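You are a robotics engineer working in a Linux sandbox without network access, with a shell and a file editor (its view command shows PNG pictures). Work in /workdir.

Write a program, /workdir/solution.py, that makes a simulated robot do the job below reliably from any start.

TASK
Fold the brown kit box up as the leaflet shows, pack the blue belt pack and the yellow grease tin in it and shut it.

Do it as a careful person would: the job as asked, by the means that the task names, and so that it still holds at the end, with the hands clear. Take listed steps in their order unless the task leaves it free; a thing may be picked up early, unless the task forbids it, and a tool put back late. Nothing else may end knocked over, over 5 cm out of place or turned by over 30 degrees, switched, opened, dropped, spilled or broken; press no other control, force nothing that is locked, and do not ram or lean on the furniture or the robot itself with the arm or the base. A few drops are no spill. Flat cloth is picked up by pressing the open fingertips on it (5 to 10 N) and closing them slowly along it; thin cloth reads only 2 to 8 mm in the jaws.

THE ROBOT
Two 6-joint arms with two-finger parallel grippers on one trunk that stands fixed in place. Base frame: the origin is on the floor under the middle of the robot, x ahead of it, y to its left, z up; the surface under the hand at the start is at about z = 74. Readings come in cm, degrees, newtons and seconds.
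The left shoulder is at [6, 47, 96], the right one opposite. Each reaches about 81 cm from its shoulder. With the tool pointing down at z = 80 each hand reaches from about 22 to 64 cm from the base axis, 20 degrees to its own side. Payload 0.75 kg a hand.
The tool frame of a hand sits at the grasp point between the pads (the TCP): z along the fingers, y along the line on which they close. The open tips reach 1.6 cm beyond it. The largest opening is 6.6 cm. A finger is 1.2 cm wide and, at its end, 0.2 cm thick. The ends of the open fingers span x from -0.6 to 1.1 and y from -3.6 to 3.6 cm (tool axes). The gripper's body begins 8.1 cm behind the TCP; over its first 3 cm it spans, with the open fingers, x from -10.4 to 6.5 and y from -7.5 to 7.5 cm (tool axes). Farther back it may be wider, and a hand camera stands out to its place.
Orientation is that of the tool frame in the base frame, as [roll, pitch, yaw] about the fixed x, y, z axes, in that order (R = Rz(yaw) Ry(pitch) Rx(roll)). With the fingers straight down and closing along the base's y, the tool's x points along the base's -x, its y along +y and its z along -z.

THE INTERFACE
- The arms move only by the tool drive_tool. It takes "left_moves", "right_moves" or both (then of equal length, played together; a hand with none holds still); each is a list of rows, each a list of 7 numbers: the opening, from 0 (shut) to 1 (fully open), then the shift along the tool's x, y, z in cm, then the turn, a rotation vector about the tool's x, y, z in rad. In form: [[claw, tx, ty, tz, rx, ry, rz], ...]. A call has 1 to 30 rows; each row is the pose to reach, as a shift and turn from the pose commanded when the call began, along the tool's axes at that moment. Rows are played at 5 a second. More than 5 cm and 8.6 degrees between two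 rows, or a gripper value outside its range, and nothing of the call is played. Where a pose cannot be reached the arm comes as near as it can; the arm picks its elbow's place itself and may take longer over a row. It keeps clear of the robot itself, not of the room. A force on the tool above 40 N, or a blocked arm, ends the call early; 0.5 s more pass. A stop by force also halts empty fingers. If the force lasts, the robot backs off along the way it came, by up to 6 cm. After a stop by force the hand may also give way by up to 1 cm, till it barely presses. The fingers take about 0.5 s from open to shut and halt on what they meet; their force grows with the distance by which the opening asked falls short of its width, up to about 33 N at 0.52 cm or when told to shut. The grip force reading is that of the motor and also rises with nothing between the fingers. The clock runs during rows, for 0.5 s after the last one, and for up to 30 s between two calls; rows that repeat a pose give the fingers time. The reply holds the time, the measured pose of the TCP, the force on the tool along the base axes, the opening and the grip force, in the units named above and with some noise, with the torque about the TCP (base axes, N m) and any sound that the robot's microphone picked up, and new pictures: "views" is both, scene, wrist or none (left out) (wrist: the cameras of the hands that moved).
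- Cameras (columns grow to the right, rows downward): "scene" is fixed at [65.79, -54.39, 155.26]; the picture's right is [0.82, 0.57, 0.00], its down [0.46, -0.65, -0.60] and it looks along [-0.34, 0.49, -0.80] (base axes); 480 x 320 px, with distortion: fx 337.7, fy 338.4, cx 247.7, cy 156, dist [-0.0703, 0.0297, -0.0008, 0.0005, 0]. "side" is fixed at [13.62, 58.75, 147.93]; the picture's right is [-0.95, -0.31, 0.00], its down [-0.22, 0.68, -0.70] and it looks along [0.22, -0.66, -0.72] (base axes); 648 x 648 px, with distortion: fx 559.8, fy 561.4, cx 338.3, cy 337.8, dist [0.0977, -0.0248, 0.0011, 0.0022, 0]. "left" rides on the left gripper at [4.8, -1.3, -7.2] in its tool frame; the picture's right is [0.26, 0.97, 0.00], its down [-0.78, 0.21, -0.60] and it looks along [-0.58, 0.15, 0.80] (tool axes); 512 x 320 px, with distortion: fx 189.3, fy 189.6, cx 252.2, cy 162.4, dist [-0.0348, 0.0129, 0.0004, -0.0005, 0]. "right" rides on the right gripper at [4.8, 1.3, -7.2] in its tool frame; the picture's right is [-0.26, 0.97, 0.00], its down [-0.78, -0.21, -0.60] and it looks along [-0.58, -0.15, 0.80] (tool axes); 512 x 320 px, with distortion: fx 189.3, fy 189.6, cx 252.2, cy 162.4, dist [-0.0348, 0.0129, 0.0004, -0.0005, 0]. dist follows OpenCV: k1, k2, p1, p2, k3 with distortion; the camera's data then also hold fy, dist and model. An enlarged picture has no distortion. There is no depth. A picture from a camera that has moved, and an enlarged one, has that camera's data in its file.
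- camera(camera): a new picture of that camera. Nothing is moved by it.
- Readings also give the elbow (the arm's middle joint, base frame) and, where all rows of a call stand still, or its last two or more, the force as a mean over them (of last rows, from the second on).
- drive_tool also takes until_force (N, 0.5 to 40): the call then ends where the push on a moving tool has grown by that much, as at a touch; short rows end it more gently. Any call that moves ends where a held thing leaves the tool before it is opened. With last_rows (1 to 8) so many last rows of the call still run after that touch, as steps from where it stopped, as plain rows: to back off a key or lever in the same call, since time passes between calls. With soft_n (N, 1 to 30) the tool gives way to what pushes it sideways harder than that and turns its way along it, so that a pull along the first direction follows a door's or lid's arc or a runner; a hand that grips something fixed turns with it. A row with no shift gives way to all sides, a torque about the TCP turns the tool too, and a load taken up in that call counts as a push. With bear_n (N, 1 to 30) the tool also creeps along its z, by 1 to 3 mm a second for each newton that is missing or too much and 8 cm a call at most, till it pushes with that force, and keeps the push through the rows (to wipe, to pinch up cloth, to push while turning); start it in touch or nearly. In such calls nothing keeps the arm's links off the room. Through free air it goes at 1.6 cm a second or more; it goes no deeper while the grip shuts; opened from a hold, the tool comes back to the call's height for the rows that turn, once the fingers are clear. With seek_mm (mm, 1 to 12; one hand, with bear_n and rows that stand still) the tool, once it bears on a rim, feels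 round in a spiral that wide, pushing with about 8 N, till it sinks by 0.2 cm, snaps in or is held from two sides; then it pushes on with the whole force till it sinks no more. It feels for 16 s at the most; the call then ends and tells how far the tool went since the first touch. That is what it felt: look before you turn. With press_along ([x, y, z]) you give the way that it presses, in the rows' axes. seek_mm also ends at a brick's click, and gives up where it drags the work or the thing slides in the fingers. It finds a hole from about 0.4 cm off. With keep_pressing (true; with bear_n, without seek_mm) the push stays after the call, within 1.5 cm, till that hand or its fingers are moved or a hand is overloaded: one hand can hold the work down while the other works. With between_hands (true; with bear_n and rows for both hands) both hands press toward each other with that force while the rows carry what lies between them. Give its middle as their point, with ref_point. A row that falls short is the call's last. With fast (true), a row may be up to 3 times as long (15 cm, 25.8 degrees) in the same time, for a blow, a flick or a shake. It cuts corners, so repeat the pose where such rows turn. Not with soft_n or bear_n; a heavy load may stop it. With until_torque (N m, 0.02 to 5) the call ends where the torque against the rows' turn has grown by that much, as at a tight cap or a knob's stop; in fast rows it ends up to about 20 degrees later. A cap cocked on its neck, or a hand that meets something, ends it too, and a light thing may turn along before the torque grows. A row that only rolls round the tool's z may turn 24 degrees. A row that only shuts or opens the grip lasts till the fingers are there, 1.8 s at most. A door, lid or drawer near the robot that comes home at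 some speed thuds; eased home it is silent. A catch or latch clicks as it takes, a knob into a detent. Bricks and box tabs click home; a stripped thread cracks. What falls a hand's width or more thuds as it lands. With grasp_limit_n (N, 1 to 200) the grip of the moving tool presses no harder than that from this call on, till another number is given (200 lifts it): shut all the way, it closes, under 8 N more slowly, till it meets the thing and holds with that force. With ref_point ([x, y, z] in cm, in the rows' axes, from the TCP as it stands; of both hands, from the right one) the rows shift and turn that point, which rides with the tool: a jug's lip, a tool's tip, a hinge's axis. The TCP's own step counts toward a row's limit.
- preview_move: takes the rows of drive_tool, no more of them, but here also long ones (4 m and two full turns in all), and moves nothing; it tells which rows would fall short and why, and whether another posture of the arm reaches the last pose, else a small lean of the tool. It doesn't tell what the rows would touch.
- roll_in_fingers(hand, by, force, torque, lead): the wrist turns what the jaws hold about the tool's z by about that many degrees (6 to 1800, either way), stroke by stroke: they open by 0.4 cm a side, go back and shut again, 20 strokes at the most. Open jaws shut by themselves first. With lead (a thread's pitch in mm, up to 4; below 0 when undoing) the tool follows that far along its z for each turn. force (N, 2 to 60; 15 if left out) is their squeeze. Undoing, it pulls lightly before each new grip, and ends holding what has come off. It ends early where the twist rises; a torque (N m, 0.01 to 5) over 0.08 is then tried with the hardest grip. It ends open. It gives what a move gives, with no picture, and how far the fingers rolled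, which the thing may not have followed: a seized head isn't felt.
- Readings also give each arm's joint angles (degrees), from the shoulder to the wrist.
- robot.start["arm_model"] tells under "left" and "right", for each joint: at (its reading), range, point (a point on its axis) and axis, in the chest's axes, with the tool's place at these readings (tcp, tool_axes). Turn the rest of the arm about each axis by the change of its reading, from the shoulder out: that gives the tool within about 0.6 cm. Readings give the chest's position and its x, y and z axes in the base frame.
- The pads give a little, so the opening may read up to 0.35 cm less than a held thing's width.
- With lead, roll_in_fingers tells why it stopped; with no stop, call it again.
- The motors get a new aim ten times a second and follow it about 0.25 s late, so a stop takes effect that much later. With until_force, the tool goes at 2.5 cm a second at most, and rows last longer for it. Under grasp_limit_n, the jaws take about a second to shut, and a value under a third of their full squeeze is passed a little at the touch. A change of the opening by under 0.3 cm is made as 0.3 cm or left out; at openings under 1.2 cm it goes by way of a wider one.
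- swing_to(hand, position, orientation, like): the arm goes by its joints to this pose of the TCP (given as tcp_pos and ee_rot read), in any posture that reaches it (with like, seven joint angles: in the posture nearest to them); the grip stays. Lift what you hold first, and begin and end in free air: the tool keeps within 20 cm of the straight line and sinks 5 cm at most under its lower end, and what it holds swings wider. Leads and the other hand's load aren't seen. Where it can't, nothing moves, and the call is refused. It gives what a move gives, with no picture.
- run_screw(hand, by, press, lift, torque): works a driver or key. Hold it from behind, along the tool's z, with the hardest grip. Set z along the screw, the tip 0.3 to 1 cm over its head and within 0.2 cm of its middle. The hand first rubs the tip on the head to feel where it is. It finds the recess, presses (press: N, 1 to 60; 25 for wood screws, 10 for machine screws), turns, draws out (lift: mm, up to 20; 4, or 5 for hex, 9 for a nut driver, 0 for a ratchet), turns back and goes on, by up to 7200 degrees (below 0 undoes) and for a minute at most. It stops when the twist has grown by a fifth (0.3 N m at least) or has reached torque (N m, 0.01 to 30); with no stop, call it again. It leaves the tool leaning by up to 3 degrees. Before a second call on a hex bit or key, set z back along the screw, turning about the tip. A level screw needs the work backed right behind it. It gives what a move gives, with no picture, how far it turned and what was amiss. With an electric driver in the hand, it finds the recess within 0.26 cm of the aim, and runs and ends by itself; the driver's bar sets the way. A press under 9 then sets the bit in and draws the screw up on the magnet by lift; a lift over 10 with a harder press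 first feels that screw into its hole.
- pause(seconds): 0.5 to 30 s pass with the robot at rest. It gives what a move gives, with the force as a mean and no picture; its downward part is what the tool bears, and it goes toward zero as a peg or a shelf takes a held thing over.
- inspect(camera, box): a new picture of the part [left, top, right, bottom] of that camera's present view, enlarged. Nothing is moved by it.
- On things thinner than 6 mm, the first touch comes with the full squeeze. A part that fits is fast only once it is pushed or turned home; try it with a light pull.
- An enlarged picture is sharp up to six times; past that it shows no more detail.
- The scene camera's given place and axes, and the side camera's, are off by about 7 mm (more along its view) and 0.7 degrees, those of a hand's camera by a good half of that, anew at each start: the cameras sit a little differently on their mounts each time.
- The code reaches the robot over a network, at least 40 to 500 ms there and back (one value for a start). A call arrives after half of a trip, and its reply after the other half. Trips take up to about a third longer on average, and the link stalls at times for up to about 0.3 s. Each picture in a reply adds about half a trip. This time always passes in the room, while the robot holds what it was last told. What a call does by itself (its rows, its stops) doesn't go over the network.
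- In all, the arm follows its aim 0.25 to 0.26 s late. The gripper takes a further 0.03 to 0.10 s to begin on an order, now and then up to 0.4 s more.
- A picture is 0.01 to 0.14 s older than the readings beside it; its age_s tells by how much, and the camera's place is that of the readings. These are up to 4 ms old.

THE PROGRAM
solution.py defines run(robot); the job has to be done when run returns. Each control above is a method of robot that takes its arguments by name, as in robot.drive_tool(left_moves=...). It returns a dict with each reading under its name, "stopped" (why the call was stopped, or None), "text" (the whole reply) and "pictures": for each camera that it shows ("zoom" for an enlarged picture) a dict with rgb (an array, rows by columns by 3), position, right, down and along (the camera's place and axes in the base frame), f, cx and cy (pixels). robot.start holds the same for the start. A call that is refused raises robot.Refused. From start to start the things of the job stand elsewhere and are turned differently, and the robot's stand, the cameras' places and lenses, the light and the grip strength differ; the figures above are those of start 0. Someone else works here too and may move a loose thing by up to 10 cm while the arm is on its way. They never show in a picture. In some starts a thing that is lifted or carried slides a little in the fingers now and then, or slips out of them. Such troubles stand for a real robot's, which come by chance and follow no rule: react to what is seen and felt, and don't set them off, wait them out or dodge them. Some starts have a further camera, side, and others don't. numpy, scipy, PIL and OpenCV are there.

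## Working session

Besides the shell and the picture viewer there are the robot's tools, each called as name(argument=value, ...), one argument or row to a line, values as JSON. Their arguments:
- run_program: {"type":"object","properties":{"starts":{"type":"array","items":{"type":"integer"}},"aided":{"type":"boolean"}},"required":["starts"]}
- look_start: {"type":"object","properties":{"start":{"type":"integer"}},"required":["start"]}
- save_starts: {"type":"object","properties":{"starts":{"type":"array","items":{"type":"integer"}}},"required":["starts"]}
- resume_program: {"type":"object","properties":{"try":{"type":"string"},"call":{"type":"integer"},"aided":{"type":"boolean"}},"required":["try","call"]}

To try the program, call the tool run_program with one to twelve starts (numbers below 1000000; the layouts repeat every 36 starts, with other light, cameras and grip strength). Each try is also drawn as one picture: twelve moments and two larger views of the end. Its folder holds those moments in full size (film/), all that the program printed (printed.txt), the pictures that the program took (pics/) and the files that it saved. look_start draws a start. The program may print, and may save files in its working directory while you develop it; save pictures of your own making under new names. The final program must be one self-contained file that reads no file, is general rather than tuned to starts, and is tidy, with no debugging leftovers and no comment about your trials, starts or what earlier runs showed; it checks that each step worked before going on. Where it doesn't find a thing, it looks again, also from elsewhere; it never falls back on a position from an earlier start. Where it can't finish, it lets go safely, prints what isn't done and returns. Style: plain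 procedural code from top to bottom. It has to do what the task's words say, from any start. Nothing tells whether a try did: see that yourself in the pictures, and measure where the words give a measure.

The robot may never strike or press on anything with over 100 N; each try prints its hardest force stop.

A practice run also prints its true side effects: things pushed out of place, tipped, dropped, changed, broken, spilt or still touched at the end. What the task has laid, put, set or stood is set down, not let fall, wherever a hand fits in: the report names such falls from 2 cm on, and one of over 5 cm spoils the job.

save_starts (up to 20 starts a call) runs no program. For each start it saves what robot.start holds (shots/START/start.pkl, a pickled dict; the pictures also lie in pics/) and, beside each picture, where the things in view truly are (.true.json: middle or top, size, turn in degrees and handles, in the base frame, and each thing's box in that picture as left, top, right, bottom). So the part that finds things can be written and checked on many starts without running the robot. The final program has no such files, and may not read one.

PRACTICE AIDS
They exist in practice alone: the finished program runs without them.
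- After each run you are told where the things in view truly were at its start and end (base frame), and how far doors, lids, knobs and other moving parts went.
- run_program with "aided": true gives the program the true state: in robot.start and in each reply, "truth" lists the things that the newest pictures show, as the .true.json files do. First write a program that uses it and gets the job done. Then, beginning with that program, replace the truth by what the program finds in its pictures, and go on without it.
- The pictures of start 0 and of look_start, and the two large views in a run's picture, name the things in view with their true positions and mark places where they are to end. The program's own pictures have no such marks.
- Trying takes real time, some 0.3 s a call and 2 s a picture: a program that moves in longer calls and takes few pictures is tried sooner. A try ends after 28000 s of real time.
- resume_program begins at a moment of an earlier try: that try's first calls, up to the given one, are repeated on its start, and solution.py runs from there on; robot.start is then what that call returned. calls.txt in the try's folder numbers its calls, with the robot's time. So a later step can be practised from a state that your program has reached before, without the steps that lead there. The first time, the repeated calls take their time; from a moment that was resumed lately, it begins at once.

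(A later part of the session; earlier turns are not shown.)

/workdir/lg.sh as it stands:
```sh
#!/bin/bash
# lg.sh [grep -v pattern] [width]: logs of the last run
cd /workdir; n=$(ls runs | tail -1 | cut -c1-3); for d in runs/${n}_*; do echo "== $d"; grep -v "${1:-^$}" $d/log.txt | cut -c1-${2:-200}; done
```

resume_program(
  try="048_start32",
  call=76,
  aided=true,
)

```text
start 32: the program ran to its end; ended at 249 s after 35 calls; force stops 0; side effects: kit box is still touched; picture: runs/049_start32/film.png
truly, at the start (base frame, cm): brown kit box middle [34.8, 1.3, 74.1], turned 15.0 degrees; blue belt pack middle [35.4, -36.8, 75.0], turned 112.0 degrees; brown kit box inside top [34.8, 1.4, 74.3], turned 15.0 degrees; yellow grease tin middle [40.2, -22.2, 75.0], turned 121.0 degrees; brown kit box left side middle [23.4, -1.7, 74.1], turned to 0.0 degrees (shut 90.0, open 0.0); brown kit box left back ear middle [20.8, 8.2, 74.1], turned to 0.0 degrees (shut 90.0, open 0.0); brown kit box back wall middle [32.2, 11.3, 74.1], turned to -0.0 degrees (shut 90.0, open 0.0); brown kit box inner wall middle [39.0, -14.4, 74.1], turned to -0.0 degrees (shut 90.0, open 0.0); brown kit box left front ear middle [26.1, -11.7, 74.1], turned to -0.0 degrees (shut 90.0, open 0.0); brown kit box front wall middle [37.5, -8.7, 74.1], turned to -0.0 degrees (shut 90.0, open 0.0); brown kit box wall top middle [38.3, -11.6, 74.1], turned to -0.0 degrees (shut 90.0, open 0.0); brown kit box right side middle [46.3, 4.3, 74.1], turned to 0.0 degrees (shut 90.0, open 0.0); brown kit box left lid wing middle [19.3, 18.3, 74.1], turned to 0.0 degrees (shut 90.0, open 0.0); brown kit box lid middle [29.7, 20.7, 74.1], turned to 0.0 degrees (shut 90.0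, open 0.0); brown kit box right back ear middle [43.6, 14.2, 74.1], turned to 0.0 degrees (shut 90.0, open 0.0); brown kit box right front ear middle [48.9, -5.6, 74.1], turned to -0.0 degrees (shut 90.0, open 0.0)
truly, at the end (base frame, cm): brown kit box middle [38.8, 4.4, 74.1], turned 13.0 degrees; blue belt pack middle [35.4, -36.8, 75.0], turned 112.0 degrees; brown kit box inside top [38.8, 4.6, 74.3], turned 13.0 degrees; yellow grease tin middle [40.2, -22.2, 75.0], turned 121.0 degrees; brown kit box right side middle [48.2, 6.6, 76.8], turned to 79.3 degrees (shut 90.0, open 0.0); brown kit box right back ear middle [46.2, 16.6, 76.7], turned to -5.5 degrees (shut 90.0, open 0.0); brown kit box back wall middle [36.5, 14.5, 74.2], turned to 0.1 degrees (shut 90.0, open 0.0); brown kit box right front ear middle [50.8, -3.3, 76.7], turned to -5.5 degrees (shut 90.0, open 0.0); brown kit box front wall middle [41.2, -5.7, 74.2], turned to 0.1 degrees (shut 90.0, open 0.0); brown kit box left front ear middle [29.9, -8.2, 75.3], turned to 0.1 degrees (shut 90.0, open 0.0); brown kit box wall top middle [41.9, -8.6, 74.2], turned to 0.5 degrees (shut 90.0, open 0.0); brown kit box right lid wing middle [44.6, 26.8, 74.2], turned to 0.2 degrees (shut 90.0, open 0.0); brown kit box lid middle [34.2, 24.0, 74.2], turned to -0.1 degrees (shut 90.0, open 0.0); brown kit box left side middle [27.6, 1.8, 75.3], turned to 24.7 degrees (shut 90.0, open 0.0); brown kit box left back ear middle [25.2, 11.8, 75.3], turned to 0.1 degrees (shut 90.0, open 0.0); brown kit box inner wall middle [42.5, -11.4, 74.2], turned to -0.0 degrees (shut 90.0, open 0.0)
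truly, parts that move: brown kit box left side turns from 90 (shut) to 0 (open) degrees: 0 at the start, 0 to 52.7 on the way, 24.7 at the end; brown kit box left back ear turns from 90 (shut) to 0 (open) degrees: 0 at the start, 0 to 0.1 on the way, 0.1 at the end; brown kit box back wall turns from 90 (shut) to 0 (open) degrees: -0 at the start, -0.2 to 0.2 on the way, 0.1 at the end; brown kit box inner wall turns from 90 (shut) to 0 (open) degrees: -0 at the start, -0 to -0 on the way, -0 at the end; brown kit box left front ear turns from 90 (shut) to 0 (open) degrees: -0 at the start, -0 to 0.1 on the way, 0.1 at the end; brown kit box front wall turns from 90 (shut) to 0 (open) degrees: -0 at the start, -0 to 0.2 on the way, 0.1 at the end; brown kit box wall top turns from 90 (shut) to 0 (open) degrees: -0 at the start, -0 to 0.6 on the way, 0.5 at the end; brown kit box right side turns from 90 (shut) to 0 (open) degrees: 0 at the start, 0 to 143.4 on the way, 79.3 at the end
```

```bash
cd /workdir && sed -n 74,78p runs/048_start32/calls.txt; ./lg.sh | tail -12; tail -14 runs/049*/texts.txt | cut -c1-420
```

```text
74 161.1 s drive_tool
75 164.7 s drive_tool
76 164.9 s camera
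77 182.2 s drive_tool
78 185.7 s drive_tool
    if any(read_box(shot, names, margin) for shot in pictures_from(views, count)):
       ~~~^^^^^^^^^^^^^^^^^^^^^^^^^^^^^^^^^^^^^^^^^^^^^^^^^^^^^^^^^^^^^^^^^^^^^^^
  File "solution.py", line 964, in <genexpr>
    if any(read_box(shot, names, margin) for shot in pictures_from(views, count)):
                                                     ~~~~~~~~~~~~~^^^^^^^^^^^^^^
  File "solution.py", line 924, in pictures_from
    travel(hand, q[best[0]], 1, rest=3)
    ~~~~~~^^^^^^^^^^^^^^^^^^^^^^^^^^^^^
  File "solution.py", line 503, in travel
    raise Trouble("the %s arm was held up on its way" % hand)
<run_path>.Trouble: the right arm was held up on its way
  249 END LS=25 RS=79 RF=-6 RB=-6 [([35.4, -36.8, 75.0], 112.0, 0), ([40.2, -22.2, 75.0], 121.0, 0)]
229.6 drive_tool {'left': 3, 'right': 3}  ([34.5, 46.1, 0.0, 84.2, 42.6, 42.6, 18.8], [4.8, 4.0, 19.7]) ([66.1, 41.5, 0.0, 84.5, 0.9, 38.3, -41.3], [-10.8, -3.8, -4.6])
230.9 drive_tool {'left': 3, 'right': 3}  ([34.5, 46.1, 0.0, 84.2, 42.7, 42.5, 18.8], [4.6, 2.7, 17.6]) ([65.7, 41.1, 0.0, 83.2, 1.2, 40.4, -41.9], [-10.6, -4.6, -2.6])
232.2 drive_tool {'left': 3, 'right': 3}  ([34.5, 46.1, 0.0, 84.2, 42.7, 42.5, 18.8], [2.3, 5.1, 19.3]) ([65.3, 40.9, 0.0, 82.3, 1.5, 41.5, -42.5], [-11.6, -7.8, -0.8])
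233.5 drive_tool {'left': 3, 'right': 3}  ([34.5, 46.1, 0.0, 84.2, 42.7, 42.5, 18.8], [1.7, 3.6, 18.7]) ([64.7, 40.8, 0.0, 80.7, 1.4, 43.2, -42.4], [-11.3, -9.6, 3.9])
234.8 drive_tool {'left': 3, 'right': 3}  ([34.5, 46.1, 0.0, 84.3, 42.7, 42.3, 18.8], [4.2, 2.4, 18.4]) ([64.5, 40.9, 0.0, 80.2, 1.6, 43.6, -43.3], [-12.0, -11.4, 4.9])
236.0 drive_tool {'left': 3, 'right': 3}  ([34.5, 46.1, 0.0, 84.3, 42.7, 42.3, 18.8], [2.4, 3.3, 18.5]) ([64.4, 40.9, 0.0, 80.0, 1.7, 43.7, -43.4], [-9.0, -5.9, 5.6])
237.9 drive_tool {'left': 6, 'right': 6}  ([34.5, 46.1, 0.0, 84.3, 42.8, 42.4, 18.7], [0.5, 0.6, 16.7]) ([67.5, 37.0, 0.0, 86.2, 0.0, 40.6, -38.9], [3.2, 7.3, -2.3])
240.1 drive_tool {'left': 0, 'right': 30}  ([34.5, 46.1, 0.0, 84.3, 42.9, 42.4, 18.7], [-0.2, 0.3, 16.7]) ([68.1, 40.3, 0.0, 88.1, -2.8, 34.2, -36.6], [0.4, -1.1, 1.5])
241.2 drive_tool {'left': 0, 'right': 2}  ([34.5, 46.1, 0.0, 84.3, 42.9, 42.4, 18.7], [1.2, 0.4, 16.7]) ([68.2, 40.4, 0.0, 88.7, -3.1, 33.6, -36.4], [1.1, 1.7, 2.1])
242.2 drive_tool {'left': 0, 'right': 2}  ([34.5, 46.1, 0.0, 84.3, 42.9, 42.4, 18.7], [-0.1, 0.4, 17.3]) ([68.2, 40.9, 0.0, 88.7, -3.2, 34.0, -36.3], [0.8, 0.1, 2.1])
243.3 drive_tool {'left': 0, 'right': 2}  ([34.5, 46.1, 0.0, 84.3, 42.9, 42.4, 18.7], [1.8, 1.0, 16.9]) ([67.8, 41.2, 0.0, 88.7, -2.7, 33.9, -36.7], [-0.2, 1.5, 2.7])
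244.4 drive_tool {'left': 0, 'right': 2}  ([34.5, 46.1, 0.0, 84.3, 42.9, 42.4, 18.7], [1.2, 0.7, 15.6]) ([67.8, 41.3, 0.0, 88.9, -3.2, 33.8, -36.5], [0.5, 2.3, 6.6])
246.8 drive_tool {'left': 0, 'right': 9}  ([34.5, 46.1, 0.0, 84.3, 43.0, 42.4, 18.7], [0.5, 0.5, 17.1]) ([70.5, 33.2, 0.0, 89.1, -3.9, 40.1, -34.1], [3.0, 7.5, -2.0])
249.4 drive_tool {'left': 0, 'right': 8}  ([34.5, 46.1, 0.0, 84.3, 43.0, 42.4, 18.7], [0.8, 0.9, 17.6]) ([64.1, 27.2, 0.0, 83.5, 0.5, 81.4, -48.0], [0.0, -0.7, -3.8])
```

```bash
cd /workdir; ls; ls src dev; wc -l src/*.py; cat src/a_base.py src/b_box.py src/c_move.py
```

```text
__pycache__
dev
lg.sh
mk.sh
old
pics
rs.py
runs
shots
solution.py
src
start0
v
dev:
collect1.py
devlib.py
e1.py
e10.py
e11.py
e12.py
e13.py
e14.py
e15.py
e16.py
e17.py
e18.py
e19.py
e2.py
e20.py
e21.py
e22.py
e23.py
e24.py
e25.py
e26.py
e27.py
e3.py
e4.py
e5.py
e6.py
e7.py
e8.py
e9.py
geo.py
kin.py
lib0.py
lib1.py
lidlib.py
mont.py
off.py
ortho.py
sheet.py
summ.py
t1.py
t10.py
t11.py
t12.py
t13.py
t14.py
t15.py
t16.py
t17.py
t18.py
t19.py
t2.py
t20.py
t21.py
t22.py
t23.py
t24.py
t3.py
t4.py
t5.py
t6.py
t7.py
t8.py
t9.py
util.py
vis.py
x1.py
x2.py
y1.py
y2.py

src:
a_base.py
b_box.py
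c_move.py
d_room.py
e_see.py
f_look.py
g_plan.py
h_shift.py
i_fold.py
j_pack.py
k_lid.py
l_run.py
  138 src/a_base.py
   84 src/b_box.py
  127 src/c_move.py
  171 src/d_room.py
  324 src/e_see.py
  246 src/f_look.py
  151 src/g_plan.py
   99 src/h_shift.py
  213 src/i_fold.py
  114 src/j_pack.py
   95 src/k_lid.py
  101 src/l_run.py
 1863 total
"""Fold the kit box, pack the belt pack and the grease tin in it, and shut it.

Lengths are in cm. The box frame has its origin under the middle of the box's
floor, x toward the right side wall, y toward the lid and z up.
"""
import re
from itertools import product
from types import SimpleNamespace

import cv2
import numpy as np
from scipy.ndimage import map_coordinates, maximum_filter
from scipy.optimize import least_squares
from scipy.spatial import cKDTree
from scipy.spatial.distance import cdist
from scipy.spatial.transform import Rotation

TABLE = 74.0
HANDS = ("left", "right")
SIGN = {"left": -1, "right": 1}
OTHER = {"left": "right", "right": "left"}
UP = np.array([0.0, 0.0, 1.0])

now = SimpleNamespace()  # all that is known of the robot and the work


class Trouble(Exception):
    """A step that could not be done."""


# ---------------------------------------------------------------- small geometry

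def vec(*values):
    return np.array(values, float)


def length(v):
    return np.linalg.norm(v, axis=-1)


def unit(v):
    return v / length(v)[..., None]


def turn(rotvec):
    return cv2.Rodrigues(np.asarray(rotvec, float))[0]


def rotvec_of(R):
    return Rotation.from_matrix(R).as_rotvec()


def rot_y(a):
    c, s, o = np.cos(a), np.sin(a), np.zeros(np.shape(a))
    return np.stack([c, o, s, o, o + 1, o, -s, o, c], -1).reshape(*o.shape, 3, 3)


def rot_z(a):
    c, s, o = np.cos(a), np.sin(a), np.zeros(np.shape(a))
    return np.stack([c, -s, o, s, c, o, o, o, o + 1], -1).reshape(*o.shape, 3, 3)


def frame(z, y):
    """Axes with this z, and y as near to the given one as can be."""
    x = unit(np.cross(y, z))
    return np.stack([x, np.cross(unit(z), x), unit(z)], -1)


def grid(*ranges):
    """Every combination of some values, one to a row."""
    return np.stack(np.meshgrid(*ranges, indexing="ij"), -1).reshape(-1, len(ranges)).astype(float)


DOWN = frame(-UP, vec(0, 1, 0))  # the tool's axes with the fingers straight down


# ---------------------------------------------------------------- the arms' geometry

UPPER, BEND, FORE, HAND = 30.585, np.arctan2(5.955, 30), 30.0, 19.97
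Q_LOW = np.radians([-175, -104, 2, -175, -105, -175])
Q_HIGH = np.radians([175, 70, 178, 175, 126, 175])
OPENING = 6.6
TIP = vec(0.25, 0, 1.6)  # the end of the shut fingers, in tool axes


def shoulder(hand):
    return vec(6, -47 * SIGN[hand], 96)


def links(hand, q):
    """The TCP, the tool's axes, and a point and an axis for each joint."""
    s, q = SIGN[hand], np.moveaxis(q, -1, 0)
    waist = rot_z(s * q[0])
    base = shoulder(hand) + 0 * waist[..., 2]
    elbow = base + (waist @ rot_y(q[1] + BEND))[..., 2] * UPPER
    fore = waist @ rot_y(q[1] + q[2])
    wrist = elbow + fore[..., 2] * FORE
    rolled = fore @ rot_z(s * q[3])
    R = rolled @ rot_y(q[4]) @ rot_z(s * q[5])
    points = [base, base, elbow, wrist, wrist, wrist]
    axes = [s * waist[..., 2], waist[..., 1], waist[..., 1], s * fore[..., 2], rolled[..., 1], s * R[..., 2]]
    return wrist + R[..., 2] * HAND, R, np.stack(points, -2), np.stack(axes, -2)


def forward(hand, q):
    return links(hand, q)[:2]


def inverse(hand, p, R):
    """The joint angles for a pose, with the wrist bent down; they are NaN where it is out of reach."""
    s = SIGN[hand]
    w = p - R[..., 2] * HAND - shoulder(hand)
    d = length(w)
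    d = np.where((d > 8) & (d < UPPER + FORE - 0.01), d, np.nan)
    waist = np.arctan2(w[..., 1], w[..., 0])
    lift = np.arccos(w[..., 2] / d) - np.arccos((UPPER ** 2 + d * d - FORE ** 2) / (2 * UPPER * d)) - BEND
    elbow = np.pi + BEND - np.arccos((UPPER ** 2 + FORE ** 2 - d * d) / (2 * UPPER * FORE))
    M = np.swapaxes(rot_z(waist) @ rot_y(lift + elbow), -1, -2) @ R
    return np.stack([s * waist, lift, elbow, s * np.arctan2(M[..., 1, 2], M[..., 0, 2]),
                     np.arccos(np.clip(M[..., 2, 2], -1, 1)), s * np.arctan2(M[..., 2, 1], -M[..., 2, 0])], -1)


def joint_torques(hand, q, force):
    """What a force (N) at the fingertips asks of each joint (N m)."""
    p, R, points, axes = links(hand, q)
    return np.sum(np.cross(axes, (p + R @ TIP)[..., None, :] - points) * force[..., None, :], -1) / 100


def weight_torques(hand, q):
    """What the arm's own weight puts on each joint (N m)."""
    _, R, points, axes = links(hand, q)
    base, elbow, wrist = (points[..., i, :] for i in (0, 2, 3))
    masses = [(0.8, base + 0.7 * (elbow - base), 2), (0.8, elbow + 0.55 * (wrist - elbow), 3),
              (0.85, wrist + R @ vec(-1, 0, 8.5), 6)]
    return -0.0981 * sum(np.cross(axes, centre[..., None, :] - points)[..., 2] * mass * (np.arange(6) < carried_by)
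                         for mass, centre, carried_by in masses)


# ---------------------------------------------------------------- the box's geometry

CARD = 0.3  # the card's thickness


def make_panels():
    """Each panel of the flat blank: what it hangs on, its crease, the way out from it, its outline."""
    panels = {}

    def add(name, parent, pivot, out, outline):
        outline = np.array(outline, float)
        if np.sum(outline[:, 0] * np.roll(outline[:, 1], -1) - outline[:, 1] * np.roll(outline[:, 0], -1)) < 0:
            outline = outline[::-1]
        panels[name] = SimpleNamespace(parent=parent, pivot=vec(*pivot, CARD / 2), out=vec(*out, 0),
                                       axis=vec(out[1], -out[0], 0), outline=outline)

    def strip(y0, x0, y1, x1):
        return [(x0, y0), (x1, y1), (-x1, y1), (-x0, y0)]

    add("floor", None, (0, 0), (0, 1), strip(-7.66, 9.15, 7.65, 9.15))
    add("front", "floor", (0, -7.66), (0, -1), strip(-7.66, 9.25, -12.96, 9.25))
    add("top", "front", (0, -12.96), (0, -1), strip(-12.96, 8.9, -13.64, 8.9))
    add("inner", "top", (0, -13.64), (0, -1), strip(-13.64, 8.87, -18.85, 8.6))
    add("back", "floor", (0, 7.65), (0, 1), strip(7.65, 9.2, 12.96, 9.2))
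    add("lid", "back", (0, 12.96), (0, 1), strip(12.96, 8.75, 27.25, 8.75))
    add("flap", "lid", (0, 27.25), (0, 1), strip(27.25, 8.25, 31.7, 7.05))
    ear = [(9.55, 7.32), (14.32, 7.32), (14.32, 11.27), (13.3, 13.25), (9.55, 13.25)]
    wing = [(8.7, 13.5), (9.65, 13.73), (10.53, 14.3), (11.43, 15.27), (12.38, 16.73), (13.25, 18.48),
            (13.25, 24.8), (8.7, 26.6)]
    for s in (1, -1):
        add(("side", s), "floor", (9.15 * s, 0), (s, 0),
            [(9.15 * s, -7.32), (14.5 * s, -7.32), (14.5 * s, 7.32), (9.15 * s, 7.32)])
        for end in (1, -1):
            add(("ear", s, end), ("side", s), (11.9 * s, 7.32 * end), (0, end), [(x * s, y * end) for x, y in ear])
        add(("wing", s), "lid", (8.7 * s, 20), (s, 0), [(x * s, y) for x, y in wing])
    return panels


PANELS = make_panels()
SIDES, WINGS = ([(name, s) for s in (1, -1)] for name in ("side", "wing"))
EARS = [("ear", s, end) for s, end in product((1, -1), repeat=2)]


def kind(name):
    return name if isinstance(name, str) else name[0]


def chain(name):
    """A panel and all that it hangs on."""
    return [name] + chain(PANELS[name].parent) if name else []


def placements(angles):
    """For each panel the turn and shift that take it from the flat blank to its folded place."""
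    placed = {"floor": (np.eye(3), np.zeros(3))}
    for name, panel in PANELS.items():
        if panel.parent:
            R, t = placed[panel.parent]
            fold = turn(panel.axis * np.radians(angles[name]))
            placed[name] = R @ fold, t + R @ (panel.pivot - fold @ panel.pivot)
    return placed


def box_axes(pose=None):
    x, y, yaw = now.box if pose is None else pose
    return rot_z(yaw), vec(x, y, TABLE)


def world(x, y, z):
    """A point of the box frame in the base frame."""
    R, t = box_axes()
    return t + R @ vec(x, y, z)


def way(x, y, z):
    """A direction of the box frame in the base frame."""
    return box_axes()[0] @ vec(x, y, z)


def in_box(p):
    R, t = box_axes()
    return (p - t) @ R


# ---------------------------------------------------------------- moving the arms

STIFFNESS = vec(100, 265, 227, 100, 95, 15)  # N m per rad
SAG = np.radians([0, 0.145, 0.17, 0.6, 1.0, 1.0])  # rad per N m of the arm's weight
STICK = np.radians([0.22, 0.75, 0.42, 0.15, 0.11, 0.33])  # how far friction holds each joint back


def read_joints(hand):
    """The motors' angles, taken from the TCP's reading since that has more digits."""
    r = now.reading
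    rough = np.radians(np.delete(r[hand + "_joint angles"], 2))
    R = Rotation.from_euler("xyz", r[hand + "_ee_rot"], degrees=True).as_matrix()
    fine = inverse(hand, vec(*r[hand + "_tcp_pos"]), R)
    return fine if np.abs(fine - rough).max() < 0.005 else rough


def true_joints(hand):
    return read_joints(hand) + now.arm[hand].offset


def jaws(hand):
    return now.reading[hand + "_gripper_width"]


def tip_at(hand, side=0):
    """Where the end of the fingers is, in the box frame: their middle, or the finger on one side."""
    p, R = forward(hand, true_joints(hand))
    return in_box(p + R @ (TIP + vec(0, side * jaws(hand) / 2, 0)))


def take_over(hand):
    """Start following an arm from where it rests; a swing on the spot makes its commanded pose known."""
    arm = now.arm[hand]
    q = read_joints(hand)
    p, R = forward(hand, q - SAG * weight_torques(hand, q))
    now.reading = now.robot.swing_to(hand=hand, position=p.tolist(),
                                     orientation=Rotation.from_matrix(R).as_euler("xyz", degrees=True).tolist())
    arm.commanded = p, R
    arm.q = true_joints(hand)
    arm.grip = min(1.0, jaws(hand) / (OPENING - 0.05))
    arm.drift = np.zeros(6)
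    arm.push = np.zeros(3)


def step(q, grip, push=(0, 0, 0)):
    """One row of a path: joint angles, the opening (0 to 1) and a force to exert."""
    return SimpleNamespace(q=q, grip=grip, push=vec(*push))


def line(hand, poses, pace=1.0, start=None):
    """Rows along straight lines through poses: (TCP, axes, opening), or with a force as a fourth."""
    last = start or now.arm[hand]
    grip, push = last.grip, last.push
    p, R = forward(hand, last.q)
    path = []
    for p1, R1, grip1, *force in poses:
        push1 = force[0] if force else np.zeros(3)
        swing = rotvec_of(R.T @ R1)
        n = int(max(length(p1 - p) / pace, np.degrees(length(swing)) / min(6, 5 * pace),
                    length(push1 - push) / 4, abs(grip1 - grip) / 0.3) - 1e-3) + 1
        ks = np.arange(1, n + 1) / n
        qs = inverse(hand, p + ks[:, None] * (p1 - p), np.array([R @ turn(k * swing) for k in ks]))
        if np.isnan(qs).any():
            raise Trouble("the %s hand can't reach" % hand)
        path += [step(q, grip + k * (grip1 - grip), push + k * (push1 - push)) for q, k in zip(qs, ks)]
        p, R, grip, push = p1, R1, grip1, push1
    return path


def glide(hand, q0, q1, grip):
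    """Rows along a straight line in the joints."""
    p, R = forward(hand, np.linspace(q0, q1, 9))
    far = length(np.diff(p, axis=0)).max() * 8
    wide = length(rotvec_of(np.swapaxes(R[:-1], 1, 2) @ R[1:])).max() * 8
    n = int(max(far / 3.5, np.degrees(wide) / 7)) + 1
    return [step(q, grip) for q in np.linspace(q0, q1, n + 1)[1:]]


def aims(hand, path):
    """The poses to command so that the soft, sticking joints follow a path, and each joint's way of moving."""
    arm = now.arm[hand]
    q = np.array([row.q for row in path])
    load = joint_torques(hand, q, np.array([row.push for row in path])) / STIFFNESS
    drifts = [arm.drift]
    for change in np.diff(np.vstack([arm.q, q]), axis=0):
        drifts.append(np.clip(drifts[-1] + change / np.radians(0.1), -1, 1))
    drifts = np.array(drifts[1:])
    return list(zip(*forward(hand, q - arm.offset - SAG * weight_torques(hand, q) + STICK * drifts + load), drifts))


def play(paths, rest=1, carrying=False):
    """Play paths of one or both hands together; `rest` more rows let them settle."""
    count = max(len(path) for path in paths.values()) + rest
    paths = {hand: path + path[-1:] * (count - len(path)) for hand, path in paths.items()}
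    wanted = {hand: aims(hand, path) for hand, path in paths.items()}
    rows = []
    before = {hand: now.arm[hand].commanded for hand in paths}
    for i in range(count):
        shifts = {h: (wanted[h][i][0] - before[h][0], rotvec_of(before[h][1].T @ wanted[h][i][1])) for h in paths}
        n = int(max(max(length(d) / 4.8, np.degrees(length(w)) / 8.3) for d, w in shifts.values())) + 1
        for k in np.arange(1, n + 1) / n:
            rows.append((i, {h: (before[h][0] + k * d, before[h][1] @ turn(k * w)) for h, (d, w) in shifts.items()}))
        before = rows[-1][1]
    for first in range(0, len(rows), 30):
        part = rows[first:first + 30]
        moves = {}
        for hand, path in paths.items():
            p0, R0 = now.arm[hand].commanded
            moves[hand + "_moves"] = [[float(np.clip(path[i].grip, 0, 1)), *(R0.T @ (poses[hand][0] - p0)).tolist(),
                                       *rotvec_of(R0.T @ poses[hand][1]).tolist()] for i, poses in part]
        now.reading = now.robot.drive_tool(**moves, views="none")
        now.clicks += sum(said.count("click") for said in re.findall("heard:.*", now.reading["text"]))
        why = now.reading["stopped"]
        if why:
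            for hand in paths:
                take_over(hand)
            if carrying or "left the tool" not in why:  # card that slides between the fingers counts as held
                raise Trouble("a hand was " + why)
            i = part[min(int(re.search(r"\d+", why).group()), len(part)) - 1][0]
            return play({hand: path[i:] for hand, path in paths.items()}, 0)
        i, poses = part[-1]
        for hand, path in paths.items():
            arm = now.arm[hand]
            arm.commanded, arm.drift = poses[hand], wanted[hand][i][2]
            arm.q, arm.grip, arm.push = path[i].q, path[i].grip, path[i].push
```

```bash
cd /workdir; cat src/d_room.py src/g_plan.py
```

```text
# ---------------------------------------------------------------- keeping clear of things

# An arm is a row of balls: three for each finger, the camera, the gripper's body, and the forearm.
FINGER_BALLS = [(0.25, 0.3, 0.4, 0.75), (0.2, 0.7, -1.8, 1.4), (0.2, 1.2, -5, 2.2)]
HAND_BALLS = np.array([(x, s * y, z, r) for s in (1, -1) for x, y, z, r in FINGER_BALLS]
                      + [(4.8, 0, -8.2, 1.8)] + [(0, y, -9.6, 2.2) for y in (-5.5, -2.7, 0, 2.7, 5.5)]
                      + [(-8.6, 0, -11.5, 3), (-4.5, 0, -12.5, 2.5), (0, 0, -13, 3.6), (0, 0, -17, 3.2)])
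RADII = np.r_[HAND_BALLS[:, 3], np.full(7, 3.3)]
PLATE = vec(17, 83.5)  # the front and the top of the plate that the arms stand on


def hand_balls(hand, p, R, grip):
    local = HAND_BALLS[:, :3] + np.zeros(np.shape(grip) + (1, 1))
    local[..., :6, 1] += np.multiply.outer(grip, vec(1, 1, 1, -1, -1, -1) * OPENING / 2)
    local[..., 6, 1] = 1.3 * SIGN[hand]
    return p[..., None, :] + local @ np.swapaxes(R, -1, -2)


def balls(hand, q, grip):
    p, R, points, _ = links(hand, q)
    forearm = np.linspace(points[..., 3, :], points[..., 2, :], 7, axis=-2)
    return np.concatenate([hand_balls(hand, p, R, grip), forearm], -2)


def arm_gap(ones, others):
    """How far each of some postures of one arm stays from all of some postures of the other."""
    gaps = cdist(ones.reshape(-1, 3), others.reshape(-1, 3)) - np.resize(RADII, others.size // 3)
    return (gaps.min(1).reshape(ones.shape[:-1]) - RADII).min(-1)


def leaflet_gap(points):
    """How far points are from the leaflet and the stand behind it."""
    if now.leaflet is None:
        return np.full(points.shape[:-1], np.inf)
    local = (points - now.leaflet.foot) @ now.leaflet.axes
    local[..., 0] = np.abs(local[..., 0])
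    return length(np.maximum(local - (21.3, 29.8, 0), 0)) - now.leaflet.doubt


def thing_gap(thing, points):
    local = np.abs((points - vec(*thing.pose[:2], TABLE)) @ rot_z(thing.pose[2]))
    return length(np.maximum(local - thing.size * (0.5, 0.5, 1), 0))


def room_gap(centres, things=None):
    """How far an arm's balls stay from the table, the robot's plate, the leaflet and the loose things."""
    x, z = centres[..., 0], centres[..., 2]
    gaps = [np.where(np.arange(len(RADII)) < 6, np.inf, z - TABLE), leaflet_gap(centres),
            np.hypot(np.maximum(x - PLATE[0], 0), np.maximum(z - PLATE[1], 0))]
    gaps += [thing_gap(thing, centres) + 0.3 for thing in (now.things if things is None else things)]
    return (np.min(gaps, 0) - RADII).min(-1)


def make_patches():
    """Points spread over each panel."""
    patches = {}
    for name, panel in PANELS.items():
        low, high = panel.outline.min(0), panel.outline.max(0)
        spots = grid(*(np.linspace(a + 0.01, b - 0.01, int((b - a) / 0.8) + 2) for a, b in zip(low, high)))
        patches[name] = np.array([(u, v, CARD / 2) for u, v in spots
                                  if cv2.pointPolygonTest(panel.outline.astype(np.float32), (u, v), True) > -0.3])
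    return patches


PATCHES = make_patches()


def card_points(bends=None, skip=()):
    """Points all over the card, in the box frame, with some creases changed and what hangs on others left out."""
    return np.vstack([PATCHES[name] @ A.T + b for name, (A, b) in placements({**now.angles, **(bends or {})}).items()
                      if not set(chain(name)) & set(skip)])


def raised(points):
    return cKDTree(np.vstack([points[points[:, 2] > 0.7], (0, 0, -99)]))


def card_gap(centres, card, touchable=None):
    """How far balls in the box frame stay from the raised card; the fingers may have less of it to avoid."""
    def gap(tree, part):
        return (tree.query(centres[..., part, :], distance_upper_bound=9)[0] - RADII[part]).min(-1)

    return np.minimum(gap(touchable or card, slice(6)) + 0.6, gap(card, slice(6, centres.shape[-2])))


def joint_cost(q):
    """How awkward postures are (near a limit, or with a straight elbow or wrist): 0 when easy."""
    margin = np.degrees(np.minimum(q - Q_LOW - np.radians([0, 0, 21, 0, 116, 0]), Q_HIGH - q).min(-1)) - 7
    cost = np.maximum(0, 1 - margin / 18) + 0.1 * np.maximum(0, np.abs(q[..., 3]) - 1) + 0.05 * np.abs(q[..., 5])
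    return np.where(margin >= 0, cost, np.inf)


def tightness(gap, enough):
    return np.where(gap < 0, np.inf, 2 * np.maximum(0, 1 - gap / enough) ** 2)


def free_gap(hand, q, grip, card):
    """How close postures come to anything at all, the other arm included."""
    other = now.arm[OTHER[hand]]
    centres = balls(hand, q, grip)
    return np.min([arm_gap(centres, balls(OTHER[hand], other.q, other.grip)) - 1, room_gap(centres),
                   card_gap(in_box(centres), card), centres[..., :6, 2].min(-1) - TABLE - 1], 0)


def rest_joints(hand, x=30, y=36, z=100):
    return inverse(hand, vec(x, -y * SIGN[hand], z), DOWN)


def ways_out(hand, q, grip):
    """Short paths from a posture up into free air."""
    p, R = forward(hand, q)
    start = step(q, grip)
    yield [start]
    for height, direction in product((4, 8, 12, 17), (UP, -R[:, 2])):
        try:
            path = [start] + line(hand, [(p + direction * height, R, grip)], 2.0, start)
        except Trouble:
            continue
        qs = np.array([row.q for row in path])
        if np.minimum(qs - Q_LOW, Q_HIGH - qs).min() > 0.02 and np.abs(np.diff(qs, axis=0)).max() < 0.5:
            yield path


def route(hand, q, grip):
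    """A path to a posture that keeps clear of everything, as far as its two ends allow."""
    def gap(path):
        return free_gap(hand, np.array([row.q for row in path]), np.array([row.grip for row in path]), card).min()

    arm, card = now.arm[hand], raised(card_points())
    ends = []
    for end in ((arm.q, arm.grip), (q, grip)):
        paths = list(ways_out(hand, *end))
        allowed = min(1.0, gap(paths[0])) - 0.15
        ends.append([(path, len(path) + 40 * max(0, allowed - gap(path))) for path in paths])
    vias = [[]] + [[rest_joints(hand, *place)] for place in ((34, 22, 98), (30, 36, 100), (30, 40, 108))]
    options = [(a + b + 12 * i, up, via, down[::-1]) for (up, a), (down, b) in product(*ends)
               for i, via in enumerate(vias)]
    best = np.inf, None
    for cost, up, via, down in sorted(options, key=lambda option: option[0]):
        if cost >= best[0]:
            break
        qs = [up[-1].q, *via, down[0].q]
        across = [row for a, b in zip(qs, qs[1:]) for row in glide(hand, a, b, grip)]
        cost += 40 * max(0, 2 - gap(up[-1:] + across))
        if cost < best[0]:
            best = cost, up[1:] + across + down[1:]
    return best[1]


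def travel(hand, q, grip, rest=0):
    """Move through free air to a posture and check that the arm got there."""
    play({hand: route(hand, q, grip)}, rest)
    if length(forward(hand, true_joints(hand))[0] - forward(hand, q)[0]) > 2:
        raise Trouble("the %s arm was held up on its way" % hand)


def let_go(hand):
    """Ease off, and lift the fingers from what they pressed on."""
    arm = now.arm[hand]
    if arm.hold:
        p, R = forward(hand, true_joints(hand))
        arm.hold = None
        play({hand: line(hand, [(p + UP * 0.1, R, arm.grip), (p + UP * 1.6, R, arm.grip)])}, rest=0)


def retire(hand):
    let_go(hand)
    if np.abs(now.arm[hand].q - rest_joints(hand)).max() > 0.1:
        travel(hand, rest_joints(hand), 1)



# ---------------------------------------------------------------- finding room for both hands

HOLD_FORCE = 18
HOLDING = attitudes((0, 15, 30, 43), 8)
FLOOR_PLACES = grid((-6, -3, 0, 3, 6), (-5.5, -2, 2, 5.5))
LID_PLACES = grid((-6, -3, 0, 3, 6), (16.5, 19.5, 22.5, 25))
FRONT_PLACES = grid((-6, 0, 6), (-10.3,))


def stop(tip, R, grip, side=0, push=(0, 0, 0), bends=None):
    """A place for a fingertip, with the tool's axes and a force to exert, all in the box frame.
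    The stops that tell how the card is bent at that moment are the ones checked for room."""
    return SimpleNamespace(tip=vec(*tip), R=R, grip=grip, side=side, push=vec(*push), bends=bends)


def in_world(s, pose=None):
    R, t = box_axes(pose)
    tcp = s.tip - s.R @ (TIP + vec(0, s.side * s.grip * OPENING / 2, 0))
    return t + R @ tcp, R @ s.R, s.grip, R @ s.push


def tip_drop(R):
    """How far a fingertip's lowest corner lies under its middle."""
    return 0.62 * abs(R[2, 0]) + 0.1 * abs(R[2, 1]) + 0.04


def bundle(ways, cards):
    """Ways (cost, stops) as arrays, with what it costs each hand to pass the card at each checked stop."""
    keys = [[s for s in stops if s.bends is not None] for _, stops in ways]
    tip, R, grip, side, push = (np.array([[getattr(s, field) for s in stops] for stops in keys])
                                for field in ("tip", "R", "grip", "side", "push"))
    tcp = tip - R @ TIP - R[..., 1] * (side * grip * OPENING / 2)[..., None]
    costs = {}
    for hand in HANDS:
        centres = hand_balls(hand, tcp, R, grip)
        gaps = [card_gap(centres[:, k], *trees) for k, trees in enumerate(cards)]
        costs[hand] = vec(*(cost for cost, _ in ways)) + tightness(np.min(gaps, 0), 2)
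    return SimpleNamespace(stops=[stops for _, stops in ways], costs=costs, tip=tip, tcp=tcp, R=R, grip=grip, push=push)


def holds_on(places, force=HOLD_FORCE):
    """Ways in which shut fingers may press on the card; staying where a hand presses already is the cheapest."""
    ways = [(0.5 * np.arccos(-R[2, 2]), [stop((x, y, CARD + tip_drop(R)), R, 0, 0, -force * UP, {})])
            for x, y in places for R in HOLDING]
    held = [now.arm[hand].hold for hand in HANDS if now.arm[hand].hold]
    return ways + [(-0.5, [s]) for s in held if length(places - s.tip[:2]).min() < 1]


def make_job(name, ways, holds, state):
    """A piece of work for one hand while the other holds the card, with the creases as in state."""
    bends = [s.bends for s in ways[0][1] if s.bends is not None]
    points = [card_points({**state, **bent}) for bent in bends]
    cards = [(raised(all_of_it), raised(card_points({**state, **bent}, bent))) for all_of_it, bent in zip(points, bends)]
    around = [(raised(np.vstack(points)),)] * sum(s.bends is not None for s in holds[0][1])
    return SimpleNamespace(name=name, work=bundle(ways, cards), hold=bundle(holds, around), card=np.vstack(points)[::3])


def table_gap(points):
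    return points @ now.edge.axes[:, 0] - now.edge.distance


def rate(hand, ways, pose, things, limit=np.inf):
    """The ways that a hand can take with the box at a pose, cheapest first: index, cost and the balls swept."""
    R, t = box_axes(pose)
    index = np.flatnonzero(ways.costs[hand] < limit)
    q = inverse(hand, ways.tcp[index] @ R.T + t, R @ ways.R[index])
    cost = ways.costs[hand][index] + joint_cost(q).max(1)
    keep = (cost < limit) & (np.abs(np.diff(q, axis=1)).max((1, 2), initial=0) < 1.5)
    index, q, cost = index[keep], q[keep], cost[keep]
    swept, tips = balls(hand, q, ways.grip[index]), ways.tip[index] @ R.T + t
    cost += tightness(room_gap(swept, things).min(1), 2)
    cost += np.where(tips[..., 2] < TABLE + 1, tightness(table_gap(tips) + 1, 3), 0).max(1)
    order = np.argsort(cost)[:np.sum(cost < limit)]
    index, q = index[order], q[order]
    pushing = np.argmax(length(ways.push[0]))  # the robot keeps clear of itself where its arms are told to be
    told = q[:, pushing] + joint_torques(hand, q[:, pushing], ways.push[index, pushing] @ R.T) / STIFFNESS
    return index, cost[order], np.concatenate([swept[order], balls(hand, told, ways.grip[index, pushing])[:, None]], 1)


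def card_room(points, pose):
    """The cost of having card at these points of the box frame, for the leaflet and the plate."""
    R, t = box_axes(pose)
    points = points @ R.T + t
    under_plate = np.hypot(np.maximum(points[:, 0] - PLATE[0], 0), np.maximum(PLATE[1] - 2.5 - points[:, 2], 0))
    return 0.5 * tightness(min(leaflet_gap(points).min() + 0.5, under_plate.min() - 1), 2.5)


def choose(job, pose, things, limit=np.inf):
    """The best hand and way for a job, and the best hold for the other hand."""
    best = SimpleNamespace(job=job, cost=limit, hand=None)
    base = card_room(job.card, pose)
    for hand in HANDS:
        works = rate(hand, job.work, pose, things, best.cost - base)
        if len(works[0]) == 0:
            continue
        holds, costs, held = rate(OTHER[hand], job.hold, pose, things, best.cost - base - works[1][0])
        holds, costs, held = holds[:400], costs[:400], held[:400]
        for i, cost, swept in list(zip(*works))[:12]:
            levers = job.work.tip[i] - job.hold.tip[holds, :1]
            total = base + cost + costs + np.abs(np.cross(levers, job.work.push[i])[..., 2]).max(1, initial=0) / 50
            near = np.flatnonzero(total < best.cost)
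            if len(near):
                total = total[near] + tightness(arm_gap(held[near], swept).min(1) - 1.5, 3)
                if total.min() < best.cost:
                    best = SimpleNamespace(job=job, cost=total.min(), hand=hand, stops=job.work.stops[i], swept=swept,
                                           holds=job.hold.stops[holds[near[total.argmin()]]])
    return best


def approach(hand, s, above=1.5):
    p, R, grip, _ = in_world(s)
    q = inverse(hand, p + UP * above, R)
    if np.isnan(q).any():
        raise Trouble("the %s hand can't reach" % hand)
    travel(hand, q, grip)


def follow(hand, stops, pace=0.8, **options):
    play({hand: line(hand, [in_world(s) for s in stops], pace)}, **options)


def bearing(hand, push=(0, 0, 0)):
    """Rows for the holding hand to bear down, and to push sideways as well."""
    arm = now.arm[hand]
    return line(hand, [(*forward(hand, arm.q), arm.grip, way(*(arm.hold.push + push)))])


def touch_down(hand, s):
    """Set the fingers lightly on a place; tell whether they came to rest at its height."""
    approach(hand, s)
    follow(hand, [stop(s.tip, s.R, 0, 0, -2 * UP)], 0.6)
    now.arm[hand].hold = s
    return abs(tip_at(hand)[2] - s.tip[2]) < 0.55


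def take_hold(plan):
    """Have the other hand hold the card for a plan; tell whether it does so where it should."""
    holder, s = OTHER[plan.hand], plan.holds[0]
    if now.arm[holder].hold is s:
        return True
    let_go(holder)
    retire(plan.hand)
    landed = touch_down(holder, s)
    if landed:
        play({holder: bearing(holder)})
    else:
        retire(holder)
    before = world(*s.tip)
    look_at_box()
    return landed and now.arm[holder].hold is s and length(world(*s.tip) - before) < 1
```

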